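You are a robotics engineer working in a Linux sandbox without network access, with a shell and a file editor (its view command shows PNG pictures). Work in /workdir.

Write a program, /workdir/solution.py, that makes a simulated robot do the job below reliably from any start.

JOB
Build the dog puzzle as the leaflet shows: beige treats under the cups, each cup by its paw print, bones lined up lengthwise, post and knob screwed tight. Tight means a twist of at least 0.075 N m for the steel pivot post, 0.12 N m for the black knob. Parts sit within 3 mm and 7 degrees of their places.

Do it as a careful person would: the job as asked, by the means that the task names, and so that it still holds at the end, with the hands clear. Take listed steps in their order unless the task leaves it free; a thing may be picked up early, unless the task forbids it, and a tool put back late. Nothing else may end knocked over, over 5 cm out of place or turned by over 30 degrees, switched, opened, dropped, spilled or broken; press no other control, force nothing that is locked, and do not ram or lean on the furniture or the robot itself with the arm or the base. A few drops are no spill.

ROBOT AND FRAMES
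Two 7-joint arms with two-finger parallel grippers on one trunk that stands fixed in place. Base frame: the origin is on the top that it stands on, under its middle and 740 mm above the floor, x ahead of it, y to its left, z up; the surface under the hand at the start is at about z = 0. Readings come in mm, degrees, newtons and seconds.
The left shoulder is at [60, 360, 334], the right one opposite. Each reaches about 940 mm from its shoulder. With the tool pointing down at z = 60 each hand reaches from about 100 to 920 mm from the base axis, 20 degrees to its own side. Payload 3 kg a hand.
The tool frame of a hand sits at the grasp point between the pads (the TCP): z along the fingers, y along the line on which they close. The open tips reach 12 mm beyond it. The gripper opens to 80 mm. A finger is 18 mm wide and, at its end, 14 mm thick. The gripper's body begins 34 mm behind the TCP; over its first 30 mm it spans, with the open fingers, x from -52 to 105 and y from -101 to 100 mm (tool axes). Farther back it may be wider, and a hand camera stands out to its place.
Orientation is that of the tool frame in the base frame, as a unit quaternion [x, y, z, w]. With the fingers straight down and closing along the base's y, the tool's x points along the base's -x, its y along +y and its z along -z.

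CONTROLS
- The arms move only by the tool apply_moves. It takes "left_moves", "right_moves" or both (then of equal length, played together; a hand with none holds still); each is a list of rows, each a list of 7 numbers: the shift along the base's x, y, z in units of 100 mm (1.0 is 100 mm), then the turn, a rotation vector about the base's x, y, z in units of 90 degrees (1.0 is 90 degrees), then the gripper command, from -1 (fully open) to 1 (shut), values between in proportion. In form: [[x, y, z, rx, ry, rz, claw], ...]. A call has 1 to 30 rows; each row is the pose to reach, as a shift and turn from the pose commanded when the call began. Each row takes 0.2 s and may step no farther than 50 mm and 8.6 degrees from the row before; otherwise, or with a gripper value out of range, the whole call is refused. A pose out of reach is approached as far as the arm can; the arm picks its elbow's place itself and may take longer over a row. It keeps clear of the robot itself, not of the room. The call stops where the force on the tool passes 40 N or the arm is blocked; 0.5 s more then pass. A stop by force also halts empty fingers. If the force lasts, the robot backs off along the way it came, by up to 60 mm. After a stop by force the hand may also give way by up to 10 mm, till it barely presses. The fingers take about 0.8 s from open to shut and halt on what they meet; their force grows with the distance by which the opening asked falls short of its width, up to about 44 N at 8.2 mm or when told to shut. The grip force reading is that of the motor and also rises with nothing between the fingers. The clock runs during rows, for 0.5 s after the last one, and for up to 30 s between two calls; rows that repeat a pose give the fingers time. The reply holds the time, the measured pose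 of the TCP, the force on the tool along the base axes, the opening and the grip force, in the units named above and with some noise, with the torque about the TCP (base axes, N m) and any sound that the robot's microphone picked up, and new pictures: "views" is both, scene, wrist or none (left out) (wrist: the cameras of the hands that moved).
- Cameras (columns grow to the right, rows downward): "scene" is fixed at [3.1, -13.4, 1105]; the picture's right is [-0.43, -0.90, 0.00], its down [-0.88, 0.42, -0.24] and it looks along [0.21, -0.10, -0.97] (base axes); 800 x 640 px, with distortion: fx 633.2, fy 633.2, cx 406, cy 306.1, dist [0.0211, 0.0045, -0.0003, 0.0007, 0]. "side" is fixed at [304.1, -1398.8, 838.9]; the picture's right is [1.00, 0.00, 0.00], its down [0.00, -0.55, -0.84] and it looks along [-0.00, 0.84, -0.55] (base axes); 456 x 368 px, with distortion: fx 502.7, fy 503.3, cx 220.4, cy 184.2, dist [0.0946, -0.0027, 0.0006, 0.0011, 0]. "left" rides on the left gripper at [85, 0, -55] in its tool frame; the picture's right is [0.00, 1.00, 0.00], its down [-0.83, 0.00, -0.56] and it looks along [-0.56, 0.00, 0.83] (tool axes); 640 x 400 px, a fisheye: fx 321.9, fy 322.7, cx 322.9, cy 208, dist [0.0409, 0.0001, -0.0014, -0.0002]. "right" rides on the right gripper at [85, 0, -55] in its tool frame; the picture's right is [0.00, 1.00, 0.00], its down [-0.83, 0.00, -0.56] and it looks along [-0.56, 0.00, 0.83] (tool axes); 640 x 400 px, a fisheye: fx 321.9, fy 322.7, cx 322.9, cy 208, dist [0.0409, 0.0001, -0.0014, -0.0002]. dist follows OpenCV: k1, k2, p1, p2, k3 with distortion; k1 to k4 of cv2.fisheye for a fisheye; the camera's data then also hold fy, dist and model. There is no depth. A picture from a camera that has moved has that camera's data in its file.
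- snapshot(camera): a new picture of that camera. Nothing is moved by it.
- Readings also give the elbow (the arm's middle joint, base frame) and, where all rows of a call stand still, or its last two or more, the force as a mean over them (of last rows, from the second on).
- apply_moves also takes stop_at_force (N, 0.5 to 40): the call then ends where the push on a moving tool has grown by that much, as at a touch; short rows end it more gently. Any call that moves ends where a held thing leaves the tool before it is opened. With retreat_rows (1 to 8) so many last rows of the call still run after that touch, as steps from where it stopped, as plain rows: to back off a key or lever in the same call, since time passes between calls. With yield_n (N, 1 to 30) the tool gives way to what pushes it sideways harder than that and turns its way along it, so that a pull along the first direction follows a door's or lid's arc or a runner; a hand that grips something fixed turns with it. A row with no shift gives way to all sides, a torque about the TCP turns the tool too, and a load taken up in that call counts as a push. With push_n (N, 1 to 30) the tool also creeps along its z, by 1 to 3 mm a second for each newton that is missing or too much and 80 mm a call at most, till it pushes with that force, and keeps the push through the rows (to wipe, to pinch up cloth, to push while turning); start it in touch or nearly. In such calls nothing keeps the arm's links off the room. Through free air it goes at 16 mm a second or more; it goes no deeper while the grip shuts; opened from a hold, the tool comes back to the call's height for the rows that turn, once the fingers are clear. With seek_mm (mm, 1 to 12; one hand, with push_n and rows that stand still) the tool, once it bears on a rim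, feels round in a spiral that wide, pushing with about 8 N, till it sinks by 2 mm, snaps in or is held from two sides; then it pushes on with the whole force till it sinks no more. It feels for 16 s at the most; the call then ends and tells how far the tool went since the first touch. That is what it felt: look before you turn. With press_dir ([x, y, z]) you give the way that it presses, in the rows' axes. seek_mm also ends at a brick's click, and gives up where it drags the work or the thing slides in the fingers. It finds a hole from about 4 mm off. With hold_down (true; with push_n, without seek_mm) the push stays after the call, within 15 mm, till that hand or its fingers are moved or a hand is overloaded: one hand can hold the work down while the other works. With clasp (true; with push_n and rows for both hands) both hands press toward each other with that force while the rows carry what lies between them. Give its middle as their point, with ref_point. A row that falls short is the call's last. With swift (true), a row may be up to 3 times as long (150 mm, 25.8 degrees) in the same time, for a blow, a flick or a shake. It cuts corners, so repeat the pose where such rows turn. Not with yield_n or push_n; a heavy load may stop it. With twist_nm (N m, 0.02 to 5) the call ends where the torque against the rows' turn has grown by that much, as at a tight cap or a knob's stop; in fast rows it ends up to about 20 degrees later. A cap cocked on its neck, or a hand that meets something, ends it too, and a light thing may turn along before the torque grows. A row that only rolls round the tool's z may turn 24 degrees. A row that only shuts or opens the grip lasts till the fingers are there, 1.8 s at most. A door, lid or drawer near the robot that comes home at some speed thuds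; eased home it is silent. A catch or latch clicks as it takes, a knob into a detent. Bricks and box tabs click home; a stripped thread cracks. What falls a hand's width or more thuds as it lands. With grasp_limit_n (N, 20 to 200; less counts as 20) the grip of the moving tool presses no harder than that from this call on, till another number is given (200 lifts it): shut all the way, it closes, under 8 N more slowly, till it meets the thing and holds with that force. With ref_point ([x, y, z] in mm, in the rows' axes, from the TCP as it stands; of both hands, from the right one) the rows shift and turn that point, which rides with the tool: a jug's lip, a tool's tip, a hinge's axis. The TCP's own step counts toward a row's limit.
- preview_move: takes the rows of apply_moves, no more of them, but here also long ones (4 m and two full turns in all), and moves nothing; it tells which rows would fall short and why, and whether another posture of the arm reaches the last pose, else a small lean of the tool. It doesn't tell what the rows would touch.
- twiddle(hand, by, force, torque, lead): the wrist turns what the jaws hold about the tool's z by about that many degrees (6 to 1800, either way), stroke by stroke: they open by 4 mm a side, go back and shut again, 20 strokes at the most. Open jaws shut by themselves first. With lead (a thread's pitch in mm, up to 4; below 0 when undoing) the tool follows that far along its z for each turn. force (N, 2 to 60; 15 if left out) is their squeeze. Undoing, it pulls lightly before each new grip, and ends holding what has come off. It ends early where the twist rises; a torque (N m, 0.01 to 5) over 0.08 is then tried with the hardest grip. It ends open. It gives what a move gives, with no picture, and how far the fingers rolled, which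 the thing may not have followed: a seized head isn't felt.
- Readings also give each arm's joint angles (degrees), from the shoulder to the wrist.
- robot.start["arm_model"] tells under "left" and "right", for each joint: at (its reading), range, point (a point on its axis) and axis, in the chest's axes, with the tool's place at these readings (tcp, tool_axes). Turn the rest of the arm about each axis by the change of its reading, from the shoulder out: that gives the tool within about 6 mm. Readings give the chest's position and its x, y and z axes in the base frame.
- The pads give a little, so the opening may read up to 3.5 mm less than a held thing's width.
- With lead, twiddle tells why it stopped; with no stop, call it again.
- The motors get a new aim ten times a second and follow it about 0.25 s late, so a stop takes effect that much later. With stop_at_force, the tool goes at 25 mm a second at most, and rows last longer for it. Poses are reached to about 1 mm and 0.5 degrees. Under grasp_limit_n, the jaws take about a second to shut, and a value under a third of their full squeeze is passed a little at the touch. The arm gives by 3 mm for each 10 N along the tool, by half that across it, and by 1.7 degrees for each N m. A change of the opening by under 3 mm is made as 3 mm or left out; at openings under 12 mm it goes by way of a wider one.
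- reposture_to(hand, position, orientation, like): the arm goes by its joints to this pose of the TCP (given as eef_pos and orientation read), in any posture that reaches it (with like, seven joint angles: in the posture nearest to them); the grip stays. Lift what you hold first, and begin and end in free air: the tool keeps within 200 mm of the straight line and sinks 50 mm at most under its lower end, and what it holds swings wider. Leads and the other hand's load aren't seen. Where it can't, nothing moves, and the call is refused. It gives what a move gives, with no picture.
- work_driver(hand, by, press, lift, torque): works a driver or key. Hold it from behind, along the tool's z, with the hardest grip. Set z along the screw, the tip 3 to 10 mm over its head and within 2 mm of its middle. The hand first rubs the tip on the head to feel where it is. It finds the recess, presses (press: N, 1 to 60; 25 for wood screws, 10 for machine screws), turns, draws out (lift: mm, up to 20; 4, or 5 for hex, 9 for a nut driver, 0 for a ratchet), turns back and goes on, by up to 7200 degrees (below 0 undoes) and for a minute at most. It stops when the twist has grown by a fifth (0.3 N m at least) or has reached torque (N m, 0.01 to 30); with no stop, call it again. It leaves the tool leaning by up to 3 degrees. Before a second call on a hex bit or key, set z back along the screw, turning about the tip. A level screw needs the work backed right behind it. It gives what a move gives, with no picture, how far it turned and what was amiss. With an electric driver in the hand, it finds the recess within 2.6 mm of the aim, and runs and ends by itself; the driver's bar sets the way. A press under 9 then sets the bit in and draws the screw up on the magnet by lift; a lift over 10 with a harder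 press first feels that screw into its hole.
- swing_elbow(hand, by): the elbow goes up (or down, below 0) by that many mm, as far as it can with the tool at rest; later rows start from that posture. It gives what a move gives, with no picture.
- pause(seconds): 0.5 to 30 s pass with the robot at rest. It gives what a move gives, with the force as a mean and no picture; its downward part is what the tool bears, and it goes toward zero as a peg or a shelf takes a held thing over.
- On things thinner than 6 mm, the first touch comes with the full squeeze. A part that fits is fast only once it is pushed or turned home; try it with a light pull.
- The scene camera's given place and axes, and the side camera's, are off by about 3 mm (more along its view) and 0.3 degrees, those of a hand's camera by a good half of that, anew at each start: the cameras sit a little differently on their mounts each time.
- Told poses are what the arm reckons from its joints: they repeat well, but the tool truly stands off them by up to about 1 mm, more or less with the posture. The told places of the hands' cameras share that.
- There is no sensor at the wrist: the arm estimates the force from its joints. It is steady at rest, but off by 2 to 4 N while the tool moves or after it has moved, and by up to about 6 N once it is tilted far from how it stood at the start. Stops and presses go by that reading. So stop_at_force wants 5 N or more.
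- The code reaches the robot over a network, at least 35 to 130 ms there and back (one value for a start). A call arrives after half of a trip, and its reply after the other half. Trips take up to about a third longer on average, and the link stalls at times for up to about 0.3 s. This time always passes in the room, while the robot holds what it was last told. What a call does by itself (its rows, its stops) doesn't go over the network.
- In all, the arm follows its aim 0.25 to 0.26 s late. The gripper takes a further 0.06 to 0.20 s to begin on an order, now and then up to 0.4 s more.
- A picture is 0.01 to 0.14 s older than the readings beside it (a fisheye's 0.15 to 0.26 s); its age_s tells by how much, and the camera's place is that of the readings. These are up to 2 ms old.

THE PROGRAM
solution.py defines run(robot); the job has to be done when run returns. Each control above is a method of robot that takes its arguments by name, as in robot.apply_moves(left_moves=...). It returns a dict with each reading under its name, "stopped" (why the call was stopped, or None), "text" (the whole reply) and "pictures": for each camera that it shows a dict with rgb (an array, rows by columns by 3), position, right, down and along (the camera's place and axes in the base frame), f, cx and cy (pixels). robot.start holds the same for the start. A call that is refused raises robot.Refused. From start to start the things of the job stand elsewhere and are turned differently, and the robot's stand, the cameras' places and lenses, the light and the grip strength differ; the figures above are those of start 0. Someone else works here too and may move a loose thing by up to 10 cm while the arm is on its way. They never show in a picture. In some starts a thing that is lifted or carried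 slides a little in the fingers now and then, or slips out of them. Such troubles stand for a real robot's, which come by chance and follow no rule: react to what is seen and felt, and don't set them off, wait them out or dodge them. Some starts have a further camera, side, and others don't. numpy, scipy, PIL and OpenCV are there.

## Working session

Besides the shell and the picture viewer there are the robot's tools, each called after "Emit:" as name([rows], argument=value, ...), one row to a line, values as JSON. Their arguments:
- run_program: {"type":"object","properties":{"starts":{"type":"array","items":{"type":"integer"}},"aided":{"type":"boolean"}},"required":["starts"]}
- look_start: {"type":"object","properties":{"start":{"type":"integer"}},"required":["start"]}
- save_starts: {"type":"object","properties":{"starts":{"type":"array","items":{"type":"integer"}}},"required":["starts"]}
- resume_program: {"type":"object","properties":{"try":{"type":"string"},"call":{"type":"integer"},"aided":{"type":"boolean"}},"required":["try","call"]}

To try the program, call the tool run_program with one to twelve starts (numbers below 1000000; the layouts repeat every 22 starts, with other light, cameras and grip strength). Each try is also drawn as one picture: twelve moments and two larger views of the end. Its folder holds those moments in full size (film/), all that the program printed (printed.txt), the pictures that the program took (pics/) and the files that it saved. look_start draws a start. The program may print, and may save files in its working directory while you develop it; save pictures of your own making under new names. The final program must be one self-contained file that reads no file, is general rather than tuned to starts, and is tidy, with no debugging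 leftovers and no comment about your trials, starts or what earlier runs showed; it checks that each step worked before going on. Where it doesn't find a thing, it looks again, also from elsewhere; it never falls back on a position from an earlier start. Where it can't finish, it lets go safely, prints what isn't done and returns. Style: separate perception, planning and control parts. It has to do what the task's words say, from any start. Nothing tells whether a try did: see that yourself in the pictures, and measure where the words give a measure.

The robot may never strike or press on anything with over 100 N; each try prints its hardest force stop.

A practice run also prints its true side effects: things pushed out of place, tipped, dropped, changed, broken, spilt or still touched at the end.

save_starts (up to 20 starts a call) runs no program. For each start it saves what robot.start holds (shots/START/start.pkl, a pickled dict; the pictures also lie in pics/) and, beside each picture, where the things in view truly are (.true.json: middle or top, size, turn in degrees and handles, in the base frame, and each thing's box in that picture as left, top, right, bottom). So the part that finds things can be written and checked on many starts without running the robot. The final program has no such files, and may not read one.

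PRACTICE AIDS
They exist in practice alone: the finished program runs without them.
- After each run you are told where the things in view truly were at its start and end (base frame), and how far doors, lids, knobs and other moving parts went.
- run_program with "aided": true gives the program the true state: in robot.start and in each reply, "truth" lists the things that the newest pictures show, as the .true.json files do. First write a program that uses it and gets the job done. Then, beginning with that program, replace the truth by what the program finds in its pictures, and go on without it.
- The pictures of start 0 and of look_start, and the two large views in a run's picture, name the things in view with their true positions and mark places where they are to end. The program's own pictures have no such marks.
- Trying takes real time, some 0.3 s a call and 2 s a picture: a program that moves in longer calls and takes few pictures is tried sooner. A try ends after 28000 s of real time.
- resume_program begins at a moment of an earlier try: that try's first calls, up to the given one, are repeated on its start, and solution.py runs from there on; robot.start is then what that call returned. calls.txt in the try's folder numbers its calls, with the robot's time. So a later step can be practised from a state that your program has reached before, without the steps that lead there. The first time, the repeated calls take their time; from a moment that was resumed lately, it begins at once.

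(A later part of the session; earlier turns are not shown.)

```bash
cd /workdir && cat src/d_plan.py
```

```text
PITCHES = (0, -8, 8, -16, 16, -24, 24, -31, 29, -38, -45)
FULL_OPENING = 80.0
HOVER = 75.0            # of the hand over its work, when it looks
CLUTTER = 40.0          # a travelling hand keeps clear of this height everywhere, for loose parts may have been moved
WALL_GAP = 80.0         # the arms stay within this of the table's left edge
PARKED = {"left": tool_pose((400, 330, 600)), "right": tool_pose((400, -330, 600))}


class Obstacles:
    """What a hand and its arm must keep clear of while the other arm is parked."""

    def __init__(self, world, arms, ignoring=()):
        parts = [part for part in world.parts() if not any(
            part.kind is other.kind and apart(part.pose, other.pose) < 15 for other in ignoring)]
        self.shoulders = shoulders = [arm.kinematics.shoulder for arm in arms]
        things = np.vstack([world.leaflet, *(part.skin for part in parts)])
        self.points = np.vstack([robot_stand(shoulders), things])
        tall, (middles, radii) = things[things[:, 2] > 70][::7], stand_balls(shoulders)
        self.fixed = np.vstack([tall, middles]), np.r_[np.full(len(tall), 10), radii]
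        self.parked = {arm: other.kinematics.balls(other.parked_posture) for arm, other in zip(arms, arms[::-1])}
        self.wall = world.left_edge + WALL_GAP

    def room(self, tools, opening, load=None, station=None, floor=0.0):
        """The least gap round the hand, and round a load (points in tool axes), at each of these poses.

        At a station, what lies lower than the finger tips doesn't count against the fingers,
        and what stands on its axis (the post, under a part that goes over it) not at all.
        """
        boxes, points = hand_boxes(opening), self.points
        if load is not None:
            boxes = np.vstack([boxes, [[load.min(0), load.max(0)]]])
        if station is not None:
            points = points[length(points[:, :2] - origin(station.pose)[:2]) > 8]
        spread = np.vstack([corners(box) * (1, side, 1) for box in boxes[0 if station is None else 2:] for side in (1, -1)])
        gaps = []
        for tool in tools:
            near = points[abs(points - carry(tool, (0, 0, -60))).max(1) < 170]
            gap = box_gaps((near - origin(tool)) @ tool[:3, :3], boxes)
            if station is not None:
                gap[near[:, 2] < tool[2, 3] - tip_drop(pitch_of(tool)) - 0.5, :2] = np.inf
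            outer = carry(tool, spread)
            gaps.append(min(gap.min(initial=60), outer[:, 2].min() - floor, self.wall - outer[:, 1].max()))
        return np.array(gaps)

    def arm_room(self, arm, postures):
        """For each posture, the least gap between the arm and the other arm or the room."""
        middles, radii = arm.kinematics.balls(postures)
        lower = Kinematics.LOWER_ARM
        gaps = [(np.minimum(self.wall - middles[..., 1], middles[..., 2] - 45) - radii)[:, lower].min(1)]
        for link, (others, other_radii) in ((lower, self.fixed), (slice(None), self.parked[arm])):
            distances = length(middles[:, link, None] - np.expand_dims(others, -3))
            gaps.append((distances - radii[link, None] - other_radii).min((1, 2)))
        return np.min(gaps, 0)


def shortage(value, wanted, least):
    """A cost that grows from 0 at the wanted value to 10 at the least one, and forbids what is below."""
    return np.where(value < least, np.inf, 10 * np.clip((wanted - value) / (wanted - least), 0, 1) ** 2)


@dataclass(frozen=True)
class Grip:
    """How the hand takes a part.  The closing fingers bring it to their middle and square it up."""
    width: float            # between the pads
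    pitch: float
    offset: float = 0.0     # of the TCP from the part's middle, along the pads
    side: float = 0.0       # and across them
    skew: float = 0.0

    @property
    def closed(self):
        return Grip(self.width, self.pitch, self.offset)

    @property
    def cost(self):
        return min(abs(self.offset), 6) + abs(self.side) / 2 + abs(self.skew) / 2


def list_grips(kind, rough=False):
    """The grips for a kind of part.  Rough ones will do where it is only shifted on the table."""
    width = kind.grip_width
    grips = [Grip(width, pitch) for pitch in PITCHES]
    if kind.shape.period and rough:
        grips += [Grip(LOBE_WIDTH, pitch, offset) for pitch in PITCHES for offset in (-LOBE, LOBE)]
        grips += [Grip(width, pitch, skew=skew) for pitch in PITCHES for skew in (-22, 22)]
    elif not kind.shape.period and kind is not POST:
        side = (FULL_OPENING - 2 * kind.shape.radius) / 2 - 3.5
        grips += [Grip(width, pitch, offset, way * side) for pitch in (13, 20, 25, 29) for offset, way in ((-6, 0), (-9, -1), (-9, 1))]
    return grips


@dataclass
class Stance:
    """A pose of the tool at its work, and the arm's posture over it."""
    cost: float
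    tool: np.ndarray
    posture: np.ndarray


@dataclass
class Station:
    """Where a part is to be taken or set down, told by the part's pose there."""
    kind: Kind
    pose: np.ndarray
    gap: float = 7.0        # between the part and each open finger

    def opening(self, grip):
        return FULL_OPENING if grip.side or grip.skew else grip.width + 2 * self.gap

    def tools(self, grip):
        """The poses in which the tool can hold the part here."""
        yaws = np.arange(0, 360, self.kind.shape.period or (5 if grip.offset else 15))
        aside = np.exp(1j * np.radians(yaws)) * complex(grip.offset, grip.side)
        places = lifted(np.c_[aside.real, aside.imag], self.kind.tip_height + tip_drop(grip.pitch))
        return self.pose @ tool_poses(places, yaws + grip.skew, grip.pitch)

    def stances(self, arm, grip, obstacles):
        """The stances that the arm can take here with this grip, the cheapest first."""
        tools, kinematics = self.tools(grip), arm.kinematics
        load = carry(inverse(tools[0]) @ self.pose, self.kind.shape.skin)
        if box_gaps(load, hand_boxes(self.opening(grip))[0 if grip.skew else 2:]).min() < 3:
            return []
        cramps = 2 * shortage(obstacles.room(tools, self.opening(grip), station=self), 15, 2.5)
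        tools, cramps = tools[cramps < np.inf], cramps[cramps < np.inf]
        if not len(tools):
            return []
        near_base = min(length(origin(self.pose)[:2] - shoulder[:2]) for shoulder in obstacles.shoulders) < 330
        branches = BRANCHES if near_base else BRANCHES[:1]
        goals = np.tile(tools, (len(branches), 1, 1))
        low = kinematics.solve(goals, np.repeat(branches, len(tools), 0))
        high = kinematics.follow(low, raised(goals, HOVER))
        costs = np.tile(cramps, len(branches)) + abs(low[:, 2]) / 14 + abs(low[:, 4]) // 110 * 12 + shortage(np.minimum(
            kinematics.leeway(low, goals), kinematics.leeway(high, raised(goals, HOVER))), 15, 3)
        open_ = costs < np.inf
        if open_.any():
            costs[open_] += shortage(np.minimum(*(obstacles.arm_room(arm, part[open_]) for part in (low, high))), 25, 2)
        best = costs.reshape(len(branches), -1).argmin(0) * len(tools) + np.arange(len(tools))
        return sorted((Stance(costs[k], goals[k], high[k]) for k in best if costs[k] < np.inf), key=lambda stance: stance.cost)


@dataclass
class Transfer:
    """A way for one arm to bring a part from one station to another."""
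    cost: float
    arm: "Arm"
    grip: Grip
    pick: Stance
    place: Stance


def list_transfers(arms, source, target, obstacles, grips):
    """Yields the transfers between two stations that reach and obstacles allow, the cheapest first."""
    lean_cost = 0.8 if target.kind in (POST, KNOB) else 0.25
    choices = [(lean_cost * abs(grip.pitch) + grip.cost + 2 * arm.parked, arm, grip)
               for arm in arms for grip in grips]
    waiting = []
    for base, arm, grip in sorted(choices, key=lambda choice: choice[0]):
        while waiting and waiting[0].cost <= base:
            yield waiting.pop(0)
        picks = source.stances(arm, grip, obstacles)
        places = target.stances(arm, grip.closed, obstacles) if picks else []
        for pick in picks if places else []:
            ends = [Transfer(base + pick.cost + place.cost + travel_cost(arm.joints, pick.posture, place.posture),
                             arm, grip, pick, place) for place in places]
            waiting += sorted(ends, key=lambda transfer: transfer.cost)[::3 if len(ends) > 4 else 1][:3]
        waiting.sort(key=lambda transfer: transfer.cost)
    yield from waiting


def travel_cost(*postures):
    return abs(np.diff(postures, axis=0)).max(1).sum() / 80


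def screwing_cost(posture):
    """Screwing wants the last joint in the middle of its range, and the elbow neither folded up nor swung aside."""
    return abs(posture[6] + 45) / 12 + max(posture[3] - 155, 0) * 1.5 + abs(posture[2]) / 10


def retreats(arm, posture, shoulders):
    """Postures on the way from this one up and into the open: (the distance gone, the postures passed)."""
    kinematics = arm.kinematics
    tool = kinematics.chain(posture[None])[0][0]
    from_base = min(((origin(tool) - shoulder) * (1, 1, 0) for shoulder in shoulders), key=length)
    to_middle = np.array([380, np.clip(tool[1, 3], -150, 150), tool[2, 3]]) - origin(tool)
    way_out = unit(from_base if length(from_base) < 280 else to_middle)
    yield 0, []
    for rise, pull in ((50, 0), (40, 70), (110, 0), (100, 130), (60, 200), (200, 100)):
        goal = shifted(tool, rise * UP + pull * way_out)[None]
        via = kinematics.follow(posture[None], goal, 12)
        if kinematics.leeway(via, goal)[0] > 1:
            yield rise + pull, [via[0]]
    for back, unfold in ((5, 12), (12, 25), (0, 35), (25, 15)):
        via = posture - (0, back, 0, unfold, 0, 0, 0)
        if via[3] > 40:
            yield 30 + length(origin(kinematics.chain(via[None])[0][0]) - origin(tool)), [via]


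def plan_route(arm, start, goal, obstacles, opening, load=None, detour=0):
    """Postures to pass, each along a straight line in the joints, from one posture to another.  None if no way is clear.

    With a detour, the way leaves and nears its ends from at least that far off.
    """
    def gaps(postures):
        tools = arm.kinematics.chain(postures)[0]
        return np.c_[obstacles.room(tools, opening, load, floor=CLUTTER), obstacles.arm_room(arm, postures)]

    def clear(one, other):
        key = one.tobytes(), other.tobytes()
        if key not in known:
            postures = np.linspace(one, other, 3 + int(length((other - one) * (1, 1, 1, 1, 0.5, 0.5, 0.25)) / 2.5))
            nearness = np.stack([np.exp(-abs(postures - end).max(1, keepdims=True) / 40) for end in (start, goal)])
            wanted = np.maximum(usual - (nearness * lacks[:, None]).max(0), np.minimum(at_ends.min(0), 4) - 2)
            known[key] = all((gaps(postures[k::4]) > wanted[k::4]).all() for k in range(3, -1, -1) if k < len(postures))
        return known[key]

    known, usual, at_ends = {}, np.array([25, 8]), gaps(np.array([start, goal]))
    lacks = np.maximum(usual + 3 - at_ends, 0) * 1.3
    detours = itertools.product(*([way for way in retreats(arm, end, obstacles.shoulders) if way[0] >= detour] for end in (start, goal)))
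    for (_, outward), (_, inward) in sorted(detours, key=lambda pair: pair[0][0] + pair[1][0]):
        route = [start, *outward, *inward, goal]
        if all(clear(one, other) for one, other in zip(route, route[1:])):
            return route[1:]
    return None


def gentle_legs(kinematics, start, end):
    """A straight move of the joints, cut into legs on which the tool neither strays nor sags much."""
    places = origin(kinematics.chain(np.linspace(start, end, 9))[0])
    stray = length(places - np.linspace(places[0], places[-1], 9)).max()
    if stray < 110 and min(places[0, 2], places[-1, 2]) - places[:, 2].min() < 25:
        return [end]
    middle = (start + end) / 2
    return gentle_legs(kinematics, start, middle) + gentle_legs(kinematics, middle, end)


@dataclass
class Errand:
    """The next thing to do: take this part to this station."""
    part: Part
    transfer: Transfer
    station: Station
    staging: bool = False       # whether it is only set down there, to be taken anew
    quarry: Part = None         # a treat at that station, to be slid out from there under the cup that is taken
    path: list = None           # the cup's poses for that


def scoops(place, outward):
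    """Ways for a cup to get over a treat beside an arm's base: the cup's poses, and the side to which it can slide on.

    Where the rim has no room behind the treat, the cup comes in askew and its low side draws the treat off the base.
    """
    yield [upright(place + out * outward + z * UP) for out, z in ((12, 24), (6.5, 20), (6.5, 2.5))], outward
    for along in (np.cross(UP, outward), np.cross(outward, UP)):
        yield [frame(place + out * outward + ahead * along + z * UP, 20 * np.cross(along, UP))
               for out, ahead, z in ((22, -14, 30), (14, -14, 24), (14, -14, 14), (14, 14, 13), (14, 14, 10))], along


class Planner:
    """Chooses which part is taken next, by which arm, and how."""

    def __init__(self, world, arms):
        self.world, self.arms = world, arms
        self.failed = []        # the arms and tool poses that have been tried in vain

    def obstacles(self, *ignoring):
        return Obstacles(self.world, self.arms, ignoring)

    def from_bases(self, pose):
        """The level offset of a pose from the nearer arm's base."""
        return min(((origin(pose) - arm.kinematics.shoulder) * (1, 1, 0) for arm in self.arms), key=length)

    def way_out(self, part):
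        """The level shift that frees a part from under the overhang of an arm's base, so that it can be lifted."""
        offsets = [self.from_bases(frame(point)) for point in carry(part.pose, lifted(part.kind.shape.outline, 0))]
        nearest = min(offsets, key=length)
        return unit(nearest) * max(0, OVERHANG - length(nearest))

    @staticmethod
    def among(tried, arm, tool):
        return any(owner is arm and max(map(length, motion(other, tool))) < 9 for owner, other in tried)

    def workable(self, source, target, grips, ignoring=(), patience=30, suits=bool):
        """The best transfer that suits, has clear ways and hasn't failed before, or None."""
        with_part, without_part, tried = self.obstacles(), self.obstacles(source, *ignoring), list(self.failed)
        for transfer in list_transfers(self.arms, source, target, without_part, grips):
            arm, pick, place = transfer.arm, transfer.pick, transfer.place
            if self.among(tried, arm, pick.tool) or self.among(tried, arm, place.tool) or not suits(transfer):
                continue
            load = carry(inverse(place.tool) @ target.pose, source.kind.shape.skin)
            if not plan_route(arm, arm.joints, pick.posture, with_part, max(arm.width, source.opening(transfer.grip))):
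                tried.append((arm, pick.tool))
            elif plan_route(arm, pick.posture, place.posture, without_part, transfer.grip.width, load):
                return transfer
            patience -= 1
            if not patience:
                break
        return None

    def errand(self, parts, target):
        """The way to get one of these parts to the target or, failing that, to where it is easier to take."""
        parts = sorted(parts, key=lambda part: (-min(230, length(self.from_bases(part.pose))), apart(part.pose, target.pose)))
        for way, part in itertools.product((self.direct, self.raked, self.staged), parts):
            errand = way(part, target)
            if errand:
                return errand
        raise Setback(f"no arm can take the {target.kind.name} where it lies")

    def direct(self, part, target):
        transfer = self.workable(Station(part.kind, part.pose), target, list_grips(part.kind))
        return transfer and Errand(part, transfer, target)

    def handy(self, kind, pose, target, obstacles):
        """Whether a part that lay here could well be brought to the target."""
        transfers = list_transfers(self.arms, Station(kind, pose), target, obstacles, list_grips(kind)[:len(PITCHES)])
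        return any(transfer.cost < 40 for transfer in itertools.islice(transfers, 1))

    def staged(self, part, target):
        """Set the part down on the way, for another grip or the other arm."""
        source, obstacles = Station(part.kind, part.pose), self.obstacles(part)
        grips = [grip for grip in list_grips(part.kind, True) if any(source.stances(arm, grip, obstacles) for arm in self.arms)]
        for station in self.free_stations(part, obstacles)[:60:3] if grips and part.kind is not POST else []:
            if self.handy(part.kind, station.pose, target, obstacles):
                transfer = self.workable(source, station, grips, patience=5)
                if transfer:
                    return Errand(part, transfer, station, staging=True)
        return None

    def free_stations(self, part, obstacles):
        """Free places on the table where one arm can set a part down for either arm to take up, the handiest first."""
        shape, board = part.kind.shape, self.world.board.pose
        spots = lattice(np.arange(170, 520, 25), board[1, 3] + np.arange(-550, 451, 25))
        low = obstacles.points[obstacles.points[:, 2] < 110, :2]
        stations = []
        for spot, yaw in itertools.product(spots, (0, 45, 90, 135) if shape.period else (0,)):
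            pose = upright((*spot, 0), yaw)
            outline = carry(pose, lifted(np.vstack([shape.outline[::6], (0, 0)]), 0))[:, :2]
            gap = length(low[abs(low - spot).max(1) < shape.radius + 45, None] - outline).min(initial=45)
            if gap > 22:
                strain = sum(((length(spot - arm.kinematics.shoulder[:2]) - 520) / 120) ** 2 for arm in self.arms)
                stations.append((strain + (45 - gap) / 5 + apart(pose, part.pose) / 300, Station(part.kind, pose, 5.0)))
        return [station for _, station in sorted(stations, key=lambda pair: pair[0])]

    def raked(self, part, target):
        """Slide a treat out of a nook under a cup, which the hand can hold from higher up and farther off."""
        cups = [cup for kind in CUPS for cup in self.world.best(kind) if part.kind.shape is TREAT]
        cups.sort(key=lambda cup: -min(300, length(self.from_bases(cup.pose))))
        grips = [Grip(CUPS[0].grip_width, pitch, offset) for pitch in (0, 16, 24, 30, 36) for offset in (0, -7)]
        obstacles = self.obstacles(part)

        def clear_path(transfer):
            kinematics, place = transfer.arm.kinematics, transfer.place
            for path in paths:
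                tools = np.array(stepped(path[0], [*path, raised(path[-1], HOVER)], 12, 90)) @ inverse(path[0]) @ place.tool
                postures = kinematics.follow(np.tile(place.posture, (len(tools), 1)), tools)
                if kinematics.leeway(postures, tools).min() > 4 and obstacles.room(tools, transfer.grip.width).min() > 2.5:
                    return path
            return None

        for way, side in scoops(origin(part.pose), unit(self.from_bases(part.pose))) if cups else []:
            paths = self.slides(way, side, obstacles)
            for cup in cups if paths else []:
                station = Station(cup.kind, way[0], 0.0)
                transfer = self.workable(Station(cup.kind, cup.pose), station, grips, [part], 10, clear_path)
                if transfer:
                    return Errand(cup, transfer, station, quarry=part, path=clear_path(transfer))
        return None

    def slides(self, way, side, obstacles):
        """The paths on which a cup can slide on from the end of a way into the open, the best first."""
        low, found = obstacles.points[obstacles.points[:, 2] < 25, :2], []
        for slide in np.vstack([lifted(circle(reach, 18), 0) for reach in (30, 45, 60, 90, 130)]):
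            path = [*way, shifted(way[-1], slide)]
            gaps = length(low[:, None] - origin(np.array(stepped(way[0], path, 8, 90)))[:, :2]).min(0) - CUP.radius
            before, after = (length(self.from_bases(pose)) for pose in path[-2:])
            if gaps.min() > 2 and unit(slide) @ side > -0.2 and after - before > 0.4 * length(slide):
                found.append((max(200 - after, 0) + max(25 - gaps[-1], 0) + length(slide) / 5, path))
        return [path for _, path in sorted(found, key=lambda pair: pair[0])]

    def stance(self, arms, station, grip, load=None, extra=lambda stance: 0):
        """The best arm and stance at a station that there is a way to."""
        obstacles = self.obstacles(station)
        choices = [(stance.cost + extra(stance) + 2 * arm.parked + travel_cost(arm.joints, stance.posture), arm, stance)
                   for arm in arms for stance in station.stances(arm, grip, obstacles) if not self.among(self.failed, arm, stance.tool)]
        for _, arm, stance in sorted(choices, key=lambda choice: choice[0])[:12]:
            if plan_route(arm, arm.joints, stance.posture, obstacles, arm.width, load):
                return arm, stance
        raise Setback(f"no hand can get to the place of the {station.kind.name}")

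    def lookouts(self, spot, height):
        """Yields arms and stances for looking down at a spot on the table from this height, the handiest first."""
        found, obstacles = [], self.obstacles()
        for arm, (aside, pitch) in itertools.product(self.arms, ((0, -15), (110, 0))):
            yaws = np.arange(0, 360, 30.0)
            tools = tool_poses(lifted(spot + circle(aside, len(yaws)), height), yaws, pitch)
            postures = arm.kinematics.solve(tools)
            costs = (shortage(arm.kinematics.leeway(postures, tools), 20, 8) + shortage(obstacles.arm_room(arm, postures), 40, 12)
                     + shortage(obstacles.room(tools, FULL_OPENING), 50, 25) + aside / 30 + 4 * arm.parked)
            found += [(arm, Stance(cost + travel_cost(arm.joints, posture), tool, posture))
                      for cost, tool, posture in zip(costs, tools, postures) if cost < np.inf]
        for arm, stance in sorted(found, key=lambda pair: pair[1].cost)[:5]:
            if plan_route(arm, arm.joints, stance.posture, obstacles, arm.width):
                yield arm, stance
```

```bash
cd /workdir && sed -n 1,260p src/f_job.py
```

```text
# =============================================================================
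# The job
# =============================================================================

POST_SHAFT = Turned([(6, 28.3), *POST.shape.profile[3:]])       # what shows of it above its block
TREAT_TOP = Turned(TREAT.profile[-2:])                          # what shows of it in its seat
LOWEST_OVER_POST = POST_TOP - 44        # for the finger tips, before the palm comes near the post
SURVEY_PLACES = np.array([[(400, 230, 420), (400, -230, 420)], [(530, 310, 400), (530, -300, 400)]], float)
ATTEMPTS = 6


@dataclass
class Seat:
    """A place in the puzzle.  Its heights are those of the part's foot over the table."""
    kind: Kind
    base: Kind          # the board, or the bone with the pocket
    spot: tuple         # in the base's axes
    entry: float        # where the part could first touch something
    release: float      # where it is let go
    rest: float         # where it comes to lie
    torque: float = 0.0

    def pose(self, z, base_pose):
        top = self.base.shape.height
        return upright(carry(base_pose, (*self.spot, top)) + (z - base_pose[2, 3] - top) * UP, yaw_of(base_pose))


def leaflet_steps(cups):
    """The seats in the leaflet's order."""
    def over_post(kind, rest):
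        return Seat(kind, BOARD, (0, 0), POST_TOP, max(rest, LOWEST_OVER_POST - kind.tip_height), rest)

    def pockets(bone, top):
        return [Seat(BROWN, bone, pocket, top, top + 2.3 - BROWN.tip_height, top - 16) for pocket in POCKETS]

    return [*(Seat(BEIGE, BOARD, well, BOARD_TOP, BOARD_TOP + 1.5 - BEIGE.tip_height, 14.5) for well in WELLS),
            *(Seat(cup, BOARD, well, BOARD_TOP, 23, 23) for well, cup in zip(WELLS, cups)),
            Seat(POST, BOARD, (0, 0), BOARD_TOP, 21.8, 18.1, torque=0.14),
            over_post(SPACER, 30.5),
            over_post(ORANGE, 45), *pockets(ORANGE, 65),
            over_post(TEAL, 66), *pockets(TEAL, 86),
            over_post(WHITE, 87.5),
            over_post(COLLAR, 102),
            Seat(KNOB, BOARD, (0, 0), POST_TOP, 125.5, 118.2, torque=0.2)]


@dataclass
class Load:
    """A part in a hand, with its pose in the tool's axes and the place where it can be put aside."""
    kind: Kind
    arm: Arm
    grip: Grip
    hold: np.ndarray
    aside: Station

    @property
    def skin(self):
        return carry(self.hold, self.kind.shape.skin)

    def tool_for(self, pose):
        """The tool's pose that brings the part to this pose, with the hand headed as it is now."""
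        turn = heading(self.arm.aim) - heading(pose @ inverse(self.hold))
        return pose @ upright((0, 0, 0), 180 * np.round(turn / 180) if self.kind.shape.period else turn) @ inverse(self.hold)


class Builder:
    """Finds the parts and fits them, one after the other."""

    def __init__(self, robot):
        self.body = Body(robot)
        self.arms = self.body.arms
        self.world = self.planner = self.cups = self.load = self.setback = None
        self.searches = 0

    # --- Looking over the table ----------------------------------------------

    def look_from(self, places, pitch=-34):
        """Both hands' views from these places high over the table, where the cameras point straight down."""
        stopped = self.body.play({arm: arm.way([tool_pose(place, 0, pitch)]) for arm, place in zip(self.arms, places)}, True)
        if stopped:
            raise Setback(f"the arms were stopped: {stopped}")
        return [arm.last_view() for arm in self.arms]

    def survey(self, attempt):
        """Find the board, its paw prints and the loose parts."""
        self.body.play({arm: arm.way([shifted(arm.aim, (-20, 0, max(0, 420 - arm.aim[2, 3])))]) for arm in self.arms})
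        aside = lifted(circle(40 * bool(attempt), ATTEMPTS), 0)[attempt]
        views = [view for places in SURVEY_PLACES for view in self.look_from(places + aside)]
        boards = [part for view in views for part in sight(view, BOARD)]
        if not boards:
            raise Setback("the board isn't in sight")
        board = max(boards, key=lambda part: part.score).pose
        self.world = World(board, *find_surroundings(views, board))
        self.planner = Planner(self.world, self.arms)
        for arm in self.arms:
            arm.swing([arm.parked_posture], PARKED[arm.side])
        close_views = []
        for k, arm in enumerate(self.arms):
            close_views += self.calibrate_camera(arm)
            for view in views[k::2]:
                view.remount(arm.mount)
        self.cups = read_paws(close_views, self.world.board.pose)
        for view in views:
            self.world.observe(view)

    def calibrate_camera(self, arm):
        """Look at the board with the wrist at three turns; that tells how the camera truly sits."""
        shoulder = arm.kinematics.shoulder[:2]
        outward = origin(self.world.board.pose)[:2] - shoulder
        place = shoulder + unit(outward) * np.clip(length(outward), 350, 700)
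        bearing = np.degrees(np.arctan2(outward[1], outward[0])) + (45 if arm.side == "right" else -45)
        views = []
        for turn in (-110, 0, 110):
            self.travel(arm, tool_pose((*place, 230), bearing + turn))
            views.append(arm.look())
        fit = calibrate(views, self.world.board.pose)
        note("calib", arm.side, views[0].mount, fit.support, origin(fit.pose), yaw_of(fit.pose))
        if fit.support < 0.6:
            raise Setback("the board isn't where it seemed to be")
        arm.mount = views[0].mount
        self.world.move(self.world.board, fit.pose)
        return views

    def past_load(self, view):
        return view.without([carry(self.load.arm.pose, self.load.skin)] if self.load else [])

    def look_at(self, spot, height):
        """A view of a spot on the table in a list, which is empty if no arm can get over it."""
        for arm, stance in self.planner.lookouts(spot, height):
            self.travel(arm, stance.tool, stance.posture)
            return [self.past_load(arm.look())]
        return []

    def locate(self, view, base):
        """Measure the board, or a bone on it, in a close view."""
        others = [part.skin for part in self.world.parts() if part is not base and part.skin[:, 2].max() > base.skin[:, 2].max()]
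        view, shape = view.without(others), PRINTED_BOARD if base.kind is BOARD else base.kind.shape
        fit = measure_base(view, shape, base.pose)
        note("base", base.kind.name, origin(fit.pose) - origin(base.pose), yaw_of(fit.pose) - yaw_of(base.pose), fit.support, fit.shown)
        if fit.support < 0.5:
            raise Displaced(f"the {base.kind.name} isn't where it was")
        self.world.move(base, fit.pose)
        return fit.pose

    def find_board(self):
        """Look for the board from high above."""
        board = self.world.board
        for view in self.look_at(origin(board.pose)[:2], 320):
            for seen in sight(view, BOARD)[:1]:
                turn = 180 * np.round((yaw_of(board.pose) - yaw_of(seen.pose)) / 180)
                self.world.move(board, seen.pose @ upright((0, 0, 0), turn))
                self.locate(view, board)
            self.world.observe(view, around(board.pose, 350))

    def find(self, kind):
        """The loose parts of a kind.  If none is known, the table is searched, from where the hand is outward."""
        if not self.world.best(kind):
            hand = min((arm.pose for arm in self.arms), key=lambda pose: pose[2, 3])
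            spots = lattice((170, 400, 600), self.world.board.pose[1, 3] + np.arange(-500, 501, 250))
            self.searches += 1
            spots = spots + circle(50, 3)[self.searches % 3]
            for spot in [origin(hand)[:2], *sorted(spots, key=lambda spot: length(spot - origin(hand)[:2]))]:
                for view in self.look_at(spot, 240):
                    self.world.observe(view, around(frame((*spot, 0)), 300))
                note("search", kind.name, spot, [origin(p.pose) for p in self.world.best(kind)])
                if self.world.best(kind):
                    break
            else:
                raise Setback(f"no {kind.name} is in sight")
        return self.world.best(kind)

    # --- Getting about -------------------------------------------------------

    def travel(self, arm, goal, posture=None, ignoring=()):
        """Bring a hand to a pose, with the other arm parked.  Where the robot declines a way, a wider one is tried."""
        for other in self.arms:
            if other is not arm and not other.parked and goal is not PARKED[arm.side]:
                self.park(other)
        posture = arm.kinematics.solve(goal[None])[0] if posture is None else posture
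        load = self.load.skin if self.load and self.load.arm is arm else None
        for detour in (0, 50, 110, 200):
            route = plan_route(arm, arm.joints, posture, self.planner.obstacles(*ignoring), arm.width, load, detour)
            if route is None:
                break
            with contextlib.suppress(Declined):
                return arm.swing(route, goal)
        raise Setback(f"the {arm.side} arm has no clear way")

    def hover(self, arm, stance):
        """Bring a hand over its stance.  A stance that it can't get to isn't planned again."""
        try:
            self.travel(arm, raised(stance.tool, HOVER), stance.posture)
        except Setback as setback:
            self.planner.failed += [(arm, stance.tool)] * (not isinstance(setback, Dropped))
            raise

    def descend(self, arm, goal, via, look=False):
        """Bring a hovering hand down to a pose, where nothing should be in the way."""
        if arm.feel(via, goal, step=5, force=9, look=look):
            self.planner.failed.append((arm, goal))
            raise Setback(f"the {arm.side} hand was held up on its way down")

    def park(self, arm):
        self.travel(arm, PARKED[arm.side], arm.parked_posture)

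    # --- Taking a part -------------------------------------------------------

    def approach(self, target):
        """Bring a hand over the next part to take, till a close look finds it where it was expected."""
        for _ in range(10):
            errand = self.planner.errand(self.find(target.kind), target)
            expected, arm, pick = errand.part, errand.transfer.arm, errand.transfer.pick
            note("plan", expected.kind.name, origin(expected.pose), arm.side, errand.transfer.cost, heading(pick.tool), errand.transfer.grip, pick.posture, heading(errand.transfer.place.tool), "direct" if errand.station is target else origin(errand.station.pose))
            self.hover(arm, pick)
            arm.opening = Station(expected.kind, expected.pose).opening(errand.transfer.grip)
            view = arm.look()
            part = self.world.look_for(view, expected)
            if part is None:
                continue
            grasp = self.regrasp(pick.tool, expected.pose, part)
            note("seen", origin(part.pose), part.score, apart(part.pose, expected.pose), part is expected)
            if apart(grasp, pick.tool) > 10 or self.planner.obstacles(part).room([grasp], arm.opening, station=part)[0] < 2:
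                continue
            if arm.can_reach(grasp):
                errand.part, pick.tool = part, grasp
                return errand, view
            self.planner.failed.append((arm, grasp))
        raise Setback(f"the {target.kind.name} doesn't stay put")

    @staticmethod
    def regrasp(grasp, old_pose, part):
        """The same grasp on the part where it is now."""
        turn = wrapped(yaw_of(part.pose) - yaw_of(old_pose), 180) if part.kind.shape.period else 0
        return upright(origin(part.pose), turn) @ shifted(grasp, -origin(old_pose))

    def take(self, errand, view):
        """Grip the part under the hand and lift it."""
        part, arm, grip, grasp = errand.part, errand.transfer.arm, errand.transfer.grip, errand.transfer.pick.tool
        kind, shape = part.kind, POST_SHAFT if part.kind is POST else part.kind.shape
        self.descend(arm, grasp, raised(grasp, kind.shape.height - kind.tip_height + 20), look=True)
        close = arm.last_view().without([other.skin for other in self.world.parts() if apart(other.pose, part.pose) > 15])
        pose = align([view, close], shape, part.pose, (3, 3, 0.7, 0, 0, 3 if shape.period else 0)).pose
        last = check_fit([close], shape, pose)
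        note("bottom", origin(pose), last.support, last.shown, carry(inverse(arm.pose), origin(pose)))
        if last.support < 0.35 and last.shown > 0.3:
            raise Setback(f"the {kind.name} isn't between the fingers")
        hold = self.centred(kind, inverse(arm.pose) @ pose)
        arm.set_fingers(0, kind.grip_force)
        note("grip", arm.width, arm.reading("finger_force"))
        if abs(arm.width - grip.width + 1.5) > 3.5:
            raise Setback(f"the fingers missed the {kind.name}")
        self.world.take(part)
        out = self.planner.way_out(part)
        aside = errand.station if errand.staging else Station(kind, shifted(part.pose, out), 5.0)
        self.load = Load(kind, arm, grip.closed, hold, aside)
        if out.any():
            arm.feel(raised(arm.aim, 2), shifted(arm.aim, out + 2 * UP), step=4, force=12)
        arm.go(raised(arm.aim, 30), step=10)
        view = arm.go(raised(arm.aim, HOVER - 30), step=25, look=bool(shape.period))
        if view:
```

```bash
cd /workdir && sed -n 260,510p src/f_job.py; cat dev/harness.py; cat mk.sh
```

```text
        if view:
            self.check_load(view)

    def check_load(self, view):
        """See whether the load is still between the fingers, and how it is held now."""
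        load = self.load
        arm, kind = load.arm, load.kind
        if arm.width < load.grip.width - 6:
            raise Dropped(f"the {kind.name} is no longer between the fingers")
        fit = measure_held(view, kind.shape, arm.pose, load.hold)
        change = inverse(arm.pose @ load.hold) @ fit.pose
        note("held", origin(change), motion(np.eye(4), change)[1], fit.support, fit.shown, arm.width)
        if fit.support > 0.4:
            load.hold = inverse(arm.pose) @ fit.pose

    @staticmethod
    def centred(kind, hold):
        """Where a part ends up between the pads once they have closed on it, with its x square to them."""
        axis = unit(hold[:3, 2] * (1, 0, 1))
        middle = carry(hold, (kind.tip_height + 12) * UP) * (1, 0, 1)
        centred = frame(middle - (kind.tip_height + 12) * axis)
        centred[:3, :3] = np.stack([np.cross((0, 1, 0), axis), (0, 1, 0), axis], 1)
        return centred

    # --- Setting a part down -------------------------------------------------

    def bring(self, station, stance=None):
        """Carry the load over a station and see how it is held now.  Returns the view from there."""
        arm, grip = self.load.arm, self.load.grip
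        self.hover(arm, stance or self.planner.stance([arm], station, grip, self.load.skin)[1])
        view = arm.look()
        self.check_load(view)
        return self.past_load(view)

    def reach_for(self, pose):
        """The tool's pose that brings the load to this pose, if the hand can get there from where it hovers."""
        arm, kind, tool = self.load.arm, self.load.kind, self.load.tool_for(pose)
        if length(motion(arm.aim, tool)[1]) > 8 + 10 * bool(kind.shape.period):
            raise Setback(f"the {kind.name} hangs askew")
        if not arm.can_reach(tool):
            self.planner.failed.append((arm, tool))
            raise Setback(f"the place for the {kind.name} is out of reach from here")
        return tool

    def lower(self, bottom, depth, by_touch):
        """Lower the hand to a pose.  Over the last part of that way, the depth, its load may be caught; it then feels for the way in."""
        arm = self.load.arm
        self.descend(arm, raised(bottom, depth + 7), raised(bottom, depth + 20))
        for _ in range(4):
            touched = arm.feel(raised(arm.aim, bottom[2, 3] - arm.pose[2, 3] - 3 * by_touch))
            left = arm.pose[2, 3] - bottom[2, 3]
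            note("lower", touched, left, origin(arm.pose) - origin(bottom), arm.reading("wrist_force"))
            if left < np.clip(depth / 2, 3.5, 8) or not depth:
                return
            arm.seek(4, 8)
            note("seek", origin(arm.pose) - origin(bottom))
        raise Setback(f"the {self.load.kind.name} doesn't go in")

    def let_go(self, arm):
        """Open the fingers, lift the hand clear and look."""
        self.load = None
        arm.set_fingers(arm.width + 11)
        arm.go(raised(arm.aim, 30), step=12)
        return arm.go(raised(arm.aim, HOVER - 30), step=25, look=True)

    def put_aside(self):
        """Stand the load on the table, or the post in its block."""
        load = self.load
        arm, pose = load.arm, load.aside.pose
        self.bring(load.aside)
        if load.kind is POST:
            self.lower(load.tool_for(pose), BLOCK.shape.height - POST_IN_BLOCK, True)
        else:
            self.lower(shifted(arm.aim, origin(pose) - origin(arm.aim @ load.hold)), 0, True)
        part = Part(load.kind, pose)
        self.world.put_back(part)
        self.world.look_for(self.let_go(arm), part)

    def rake(self, errand):
        """Put the cup in the hand over a treat, and slide both out into the open."""
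        arm, expected = self.load.arm, errand.quarry
        self.world.forget(expected)
        try:
            view = self.bring(errand.station, errand.transfer.place)
        finally:
            self.world.put_back(expected)
        treat = self.world.look_for(view, expected)
        if treat is None or apart(treat.pose, expected.pose) > 6:
            return
        path = [shifted(pose, origin(treat.pose) - origin(expected.pose)) for pose in errand.path]
        first, above, *tools = np.array(path) @ inverse(path[0]) @ self.reach_for(path[0])
        note("rake", origin(treat.pose), treat.score, origin(first), origin(tools[-1]), tilt_of(path[0]))
        if not all(arm.can_reach(tool) for tool in tools):
            self.planner.failed.append((arm, first))
            raise Setback(f"the cup can't get over the {treat.kind.name} from here")
        self.descend(arm, above, first)
        arm.feel(tools[0])
        if arm.pose[2, 3] - tools[0][2, 3] > 5:
            raise Setback(f"the cup doesn't go over the {treat.kind.name}")
        arm.feel(*tools[1:], step=4, force=12)
        end = origin(arm.pose @ self.load.hold)
        treat.pose = upright((end - 8 * unit(end - origin(path[-2]))) * (1, 1, 0))
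        self.world.look_for(self.past_load(arm.go(raised(arm.aim, HOVER), step=15, look=True)), treat)

    def screw(self, arm, seat):
        """Screw the part that stands started in its thread down tight, with an upright hand.  Returns that hand's arm."""
        kind, board = seat.kind, self.world.board
        station, grip = Station(kind, seat.pose(seat.release, board.pose)), Grip(kind.grip_width, 0)
        if not self.load or abs(pitch_of(arm.aim)) > 4 or screwing_cost(arm.joints) > 12:
            if self.load:
                self.let_go(arm)
            arm, stance = self.planner.stance(self.arms, station, grip, extra=lambda stance: screwing_cost(stance.posture))
            self.hover(arm, stance)
            arm.opening = station.opening(grip)
            self.locate(arm.look(), board)
            tool = tool_pose((*origin(board.pose)[:2], stance.tool[2, 3]), heading(stance.tool))
            self.descend(arm, tool, raised(tool, kind.shape.height - kind.tip_height + 20))
        else:
            self.load = None
            arm.set_fingers(kind.grip_width + 8)
            arm.go(tool_pose((*origin(board.pose)[:2], arm.aim[2, 3]), heading(arm.aim)), step=5)
        to_go = 360 * (seat.release - seat.rest) / THREAD_PITCH
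        for _ in range(10):
            tight, turned = arm.twiddle(720, seat.torque)
            note("twiddle", tight, turned, self.body.readings["stopped"], origin(arm.pose), heading(arm.pose), arm.joints)
            to_go -= turned
            if tight and (to_go < 90 or turned < 30):       # an early stop counts only if it stays put
                return arm
        raise Setback(f"the {kind.name} doesn't come tight")

    def seated(self, seat, part, view):
        """Whether a view shows a part in its seat."""
        base, shape = self.world.built(seat.base), {TREAT: TREAT_TOP, POST.shape: POST_SHAFT}.get(seat.kind.shape, seat.kind.shape)
        pose = seat.pose(seat.rest, self.locate(view, base))
        fit = align([view], shape, pose, (2, 2, 2, 0, 0, 4 if shape.period else 0))
        note("rest", seat.kind.name, origin(fit.pose) - origin(pose), yaw_of(fit.pose) - yaw_of(pose), fit.support, fit.shown)
        if fit.support < 0.3 or apart(fit.pose, pose) > 4:
            return False
        self.world.move(part, fit.pose)
        return True

    # --- The leaflet's steps -------------------------------------------------

    def target(self, seat):
        return Station(seat.kind, seat.pose(seat.release, self.world.built(seat.base).pose), 4.0)

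    def fetch(self, seat):
        """Get a part for a seat into a hand that can bring it there."""
        for _ in range(6):
            if self.load:
                self.put_aside()
            errand, view = self.approach(self.target(seat))
            self.take(errand, view)
            if errand.quarry:
                self.rake(errand)
            elif not errand.staging:
                return
        raise Setback(f"the {seat.kind.name} can't be brought to its place")

    def put_in(self, seat, regrip):
        """Bring a part into its seat.  Returns the arm, which still holds it."""
        kind = seat.kind
        if regrip or not self.load or self.load.kind is not kind:
            self.fetch(seat)
        base_pose = self.locate(self.bring(self.target(seat)), self.world.built(seat.base))
        bottom = self.reach_for(seat.pose(seat.release, base_pose))
        by_touch = seat.release <= seat.rest or seat.torque > 0
        if not by_touch:        # the finger tips must stop short of what is under them, however deep the part hangs
            bottom[2, 3] = seat.release + kind.tip_height + tip_drop(pitch_of(bottom))
        self.lower(bottom, seat.entry - seat.release, by_touch)
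        return self.load.arm

    def recover(self, setback):
        """After a setback, lift the working hand clear and see how things lie now."""
        for arm in self.arms:
            if self.world and not arm.parked:
                if not self.load:
                    arm.set_fingers(min(max(arm.width + 10, arm.opening), FULL_OPENING))
                rises = np.linspace(np.clip(200 - arm.aim[2, 3], 0, 120), 0, 7)
                rise = next((rise for rise in rises if arm.leeway_at(raised(arm.aim, rise)) > 2), 0)
                self.body.play({arm: arm.way([raised(arm.aim, rise)], 20)})
                self.world.observe(self.past_load(arm.look()), around(arm.pose, 250))
        if isinstance(setback, Displaced):
            self.find_board()

    @contextlib.contextmanager
    def watching(self):
        """Report a setback, and note whether it has cost the load."""
        try:
            yield
        except Setback as setback:
            print(setback)
            self.setback = setback
            if isinstance(setback, Dropped):
                self.load = None

    def persist(self, step):
        """Do a step, which is told the number of the attempt, and try it again after a setback."""
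        for attempt in range(ATTEMPTS):
            with self.watching():
                return step(attempt)
            with self.watching():
                self.recover(self.setback)
        raise Setback("too many setbacks")

    def confirm(self, seat, part, view):
        """Whether a part lies in its seat.  If the view from the hand leaves a doubt, it is looked at from above."""
        with contextlib.suppress(Displaced):
            if self.seated(seat, part, view):
                return True
        return self.persist(lambda attempt: any(
            self.seated(seat, part, view) for view in self.look_at(origin(part.pose)[:2], seat.rest + 170)))

    def fit(self, seat):
        """Do one step of the leaflet."""
        arm = self.persist(lambda attempt: self.put_in(seat, attempt % 3 == 2))
        part = Part(seat.kind, seat.pose(seat.rest, self.world.built(seat.base).pose))
        self.world.fitted.append(part)
        if seat.torque:
            arm = self.persist(lambda attempt: self.screw(arm, seat))
        if not self.confirm(seat, part, self.let_go(arm)):
            print(f"the {seat.kind.name} can't be made out in its seat")

    def withdraw(self):
        """Put down what is held and bring both hands clear."""
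        with contextlib.suppress(Setback):
            self.persist(lambda attempt: self.load and self.put_aside())
        for arm in sorted(self.arms, key=lambda arm: arm.parked):
            with contextlib.suppress(Setback):
                self.persist(lambda attempt: self.world and self.park(arm))

    def build(self):
        seats = leaflet_steps(CUPS)
        try:
            self.persist(self.survey)
            seats = leaflet_steps(self.cups)
            while seats:
                self.fit(seats[0])
                seats.pop(0)
        except Setback:
            print("Not done:", ", ".join(seat.kind.name for seat in seats))
        self.withdraw()


def run(robot):
    Builder(robot).build()


# ---------------- dev harness (not part of the final program) ----------------
import pickle as _pickle, time as _time, traceback as _tb
_LOG = []; _REC = []; _STATE = {'n': 0, 't': 0}
def _fmt(v):
    if isinstance(v, (np.ndarray, list, tuple)):
        try: return '[' + ' '.join(f'{float(x):.1f}' for x in np.ravel(v)) + ']'
        except Exception: return str(v)
    if isinstance(v, (float, np.floating)): return f'{v:.2f}'
    return str(v)
def note(*a):
    _LOG.append(f"#{_STATE['n']} t{_STATE['t']:.0f} " + ' '.join(_fmt(v) for v in a))
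class _Rec:
    def __init__(s, r): s._r = r; s.start = r.start; s.Refused = r.Refused; _REC.append(('start', None, s._slim(r.start)))
    def _slim(s, rep):
        d = dict(rep); d['pictures'] = {c: {k: v for k, v in p.items() if k != 'rgb'} for c, p in (rep.get('pictures') or {}).items()}
        return d
    def __getattr__(s, name):
        f = getattr(s._r, name)
        def g(**kw):
            _STATE['n'] += 1
            try: rep = f(**kw)
            except s.Refused as e:
                _REC.append((name, kw, str(e))); note('REFUSED', name, str(e)[:200]); raise
            _STATE['t'] = rep.get('time_s', _STATE['t']); _REC.append((name, kw, s._slim(rep)))
            if name == 'preview_move' and 'every row' not in rep['text']: note('   pv:', rep['text'][:230])
            if name == 'apply_moves' and rep.get('stopped') and 'stop_at_force' not in kw: note('   stopped:', rep['stopped'])
            if 'left the tool' in str(rep.get('stopped')):
                side = kw.get('hand') or ('left' if 'left_moves' in kw else 'right')
                note('SLIP', name, side, rep[side + '_eef_pos'], 'from', [r for _, _, r in _REC[:-1] if isinstance(r, dict) and 'time_s' in r and side + '_eef_pos' in r][-1][side + '_eef_pos'], 'w', rep[side + '_gripper_width'])
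            for t in rep.get('truth') or []:
                key = (t['name'], tuple(np.round(np.array(t['centre']) / 10)))
                if t.get('tilt', 0) > 12 and key not in _TILTED and t['centre'][2] < 70: _TILTED.add(key); note('TILTED', t['name'], t['centre'], t['tilt'], t['yaw'])
            return rep
        return g
_TILTED = set()
_KINDS = {k.name: k for k in (*LOOSE_KINDS, POST, BOARD)}
_CHECK = []
def _plain(v):
    if isinstance(v, Part): return ('PART', {k: _plain(x) for k, x in vars(v).items()})
    if isinstance(v, Kind): return ('KIND', v.name)
    if isinstance(v, list): return [_plain(x) for x in v]
    return v.copy() if isinstance(v, np.ndarray) else v
def _rich(v):
    if isinstance(v, tuple) and len(v) == 2 and isinstance(v[0], str):
        return _KINDS[v[1]] if v[0] == 'KIND' else Part(**{k: _rich(x) for k, x in v[1].items()})
    return [_rich(x) for x in v] if isinstance(v, list) else v
def _restore(b, c):
    b.world = World(np.eye(4), 0, None); vars(b.world).update({k: _rich(v) for k, v in c['world'].items()}); b.cups = _rich(c['cups']); b.planner = Planner(b.world, b.arms)
    for a, d in zip(b.arms, c['arms']): vars(a).update(d)
_fit = Builder.fit; _STATE['step'] = 0; _STATE['from'] = 0; _STATE['to'] = 99
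def _fit_saved(self, seat):
    k = _STATE['step']; _STATE['step'] += 1
    if not _STATE['from'] <= k <= _STATE['to']: return
    _CHECK.append(dict(step=k, call=_STATE['n'], world={a: _plain(v) for a, v in vars(self.world).items()}, cups=_plain(list(self.cups)),
                       arms=[{a: getattr(arm, a) for a in ('aim', 'opening', 'mount', 'cast')} for arm in self.arms], start=_STATE['start']))
    note('STEP', k, seat.kind.name)
    try: return _fit(self, seat)
    except Setback as e:
        if seat.kind.shape not in (TREAT, CUP) or self.load: raise
        note('FAILED', e)
Builder.fit = _fit_saved
def _run(robot):
    _STATE['start'] = _REC[0][2]
    if RESUME:
        c = [c for c in _pickle.load(open(f'/workdir/runs/{RESUME[0]}/check.pkl', 'rb')) if c['step'] == RESUME[1]][0]
        now = robot.start; robot.start = _STATE['start'] = c['start']; _STATE['from'] = RESUME[1]; _STATE['to'] = (RESUME + (99,))[2]
        _REC[0] = ('start', None, dict(c['start'], pictures=_REC[0][2]['pictures'])); _REC.extend([('skipped', None, {})] * c['call']); _STATE['n'] = c['call']
        def survey(self, attempt):
            self.body.readings = now; _restore(self, c)
            for a in self.arms: note('calib', a.side, a.mount)
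        Builder.survey = survey
    _run0(robot)
_run0 = run
def run(robot):
    t0 = _time.time(); c0 = _time.process_time()
    import builtins
    def _print(*a): note('PRINT', *a); builtins.print(*a)
    globals()['print'] = _print
    try: _run(_Rec(robot))
    except Exception:
        note('CRASH', _tb.format_exc()); builtins.print('CRASH', _tb.format_exc()[-400:])
    note('END real', _time.time() - t0, 'cpu', _time.process_time() - c0)
    open('log.txt', 'w').write('\n'.join(_LOG) + '\n'); _pickle.dump(_REC, open('rec.pkl', 'wb')); _pickle.dump(_CHECK, open('check.pkl', 'wb'))

#!/bin/sh
# ./mk.sh [TRY STEP [LAST_STEP]]  (resume from a checkpoint)
cd /workdir && cat src/a_parts.py src/b_see.py src/c_kin.py src/d_plan.py src/e_control.py src/f_job.py > tmp/core.py && cat tmp/core.py dev/harness.py > solution.py
if [ -n "$1" ]; then echo "RESUME = ('$1', $2, ${3:-99})" >> solution.py; grep "STEP $2 " runs/$1/log.txt; else echo "RESUME = None" >> solution.py; fi
python3 -c "import solution" && wc -l tmp/core.py
```

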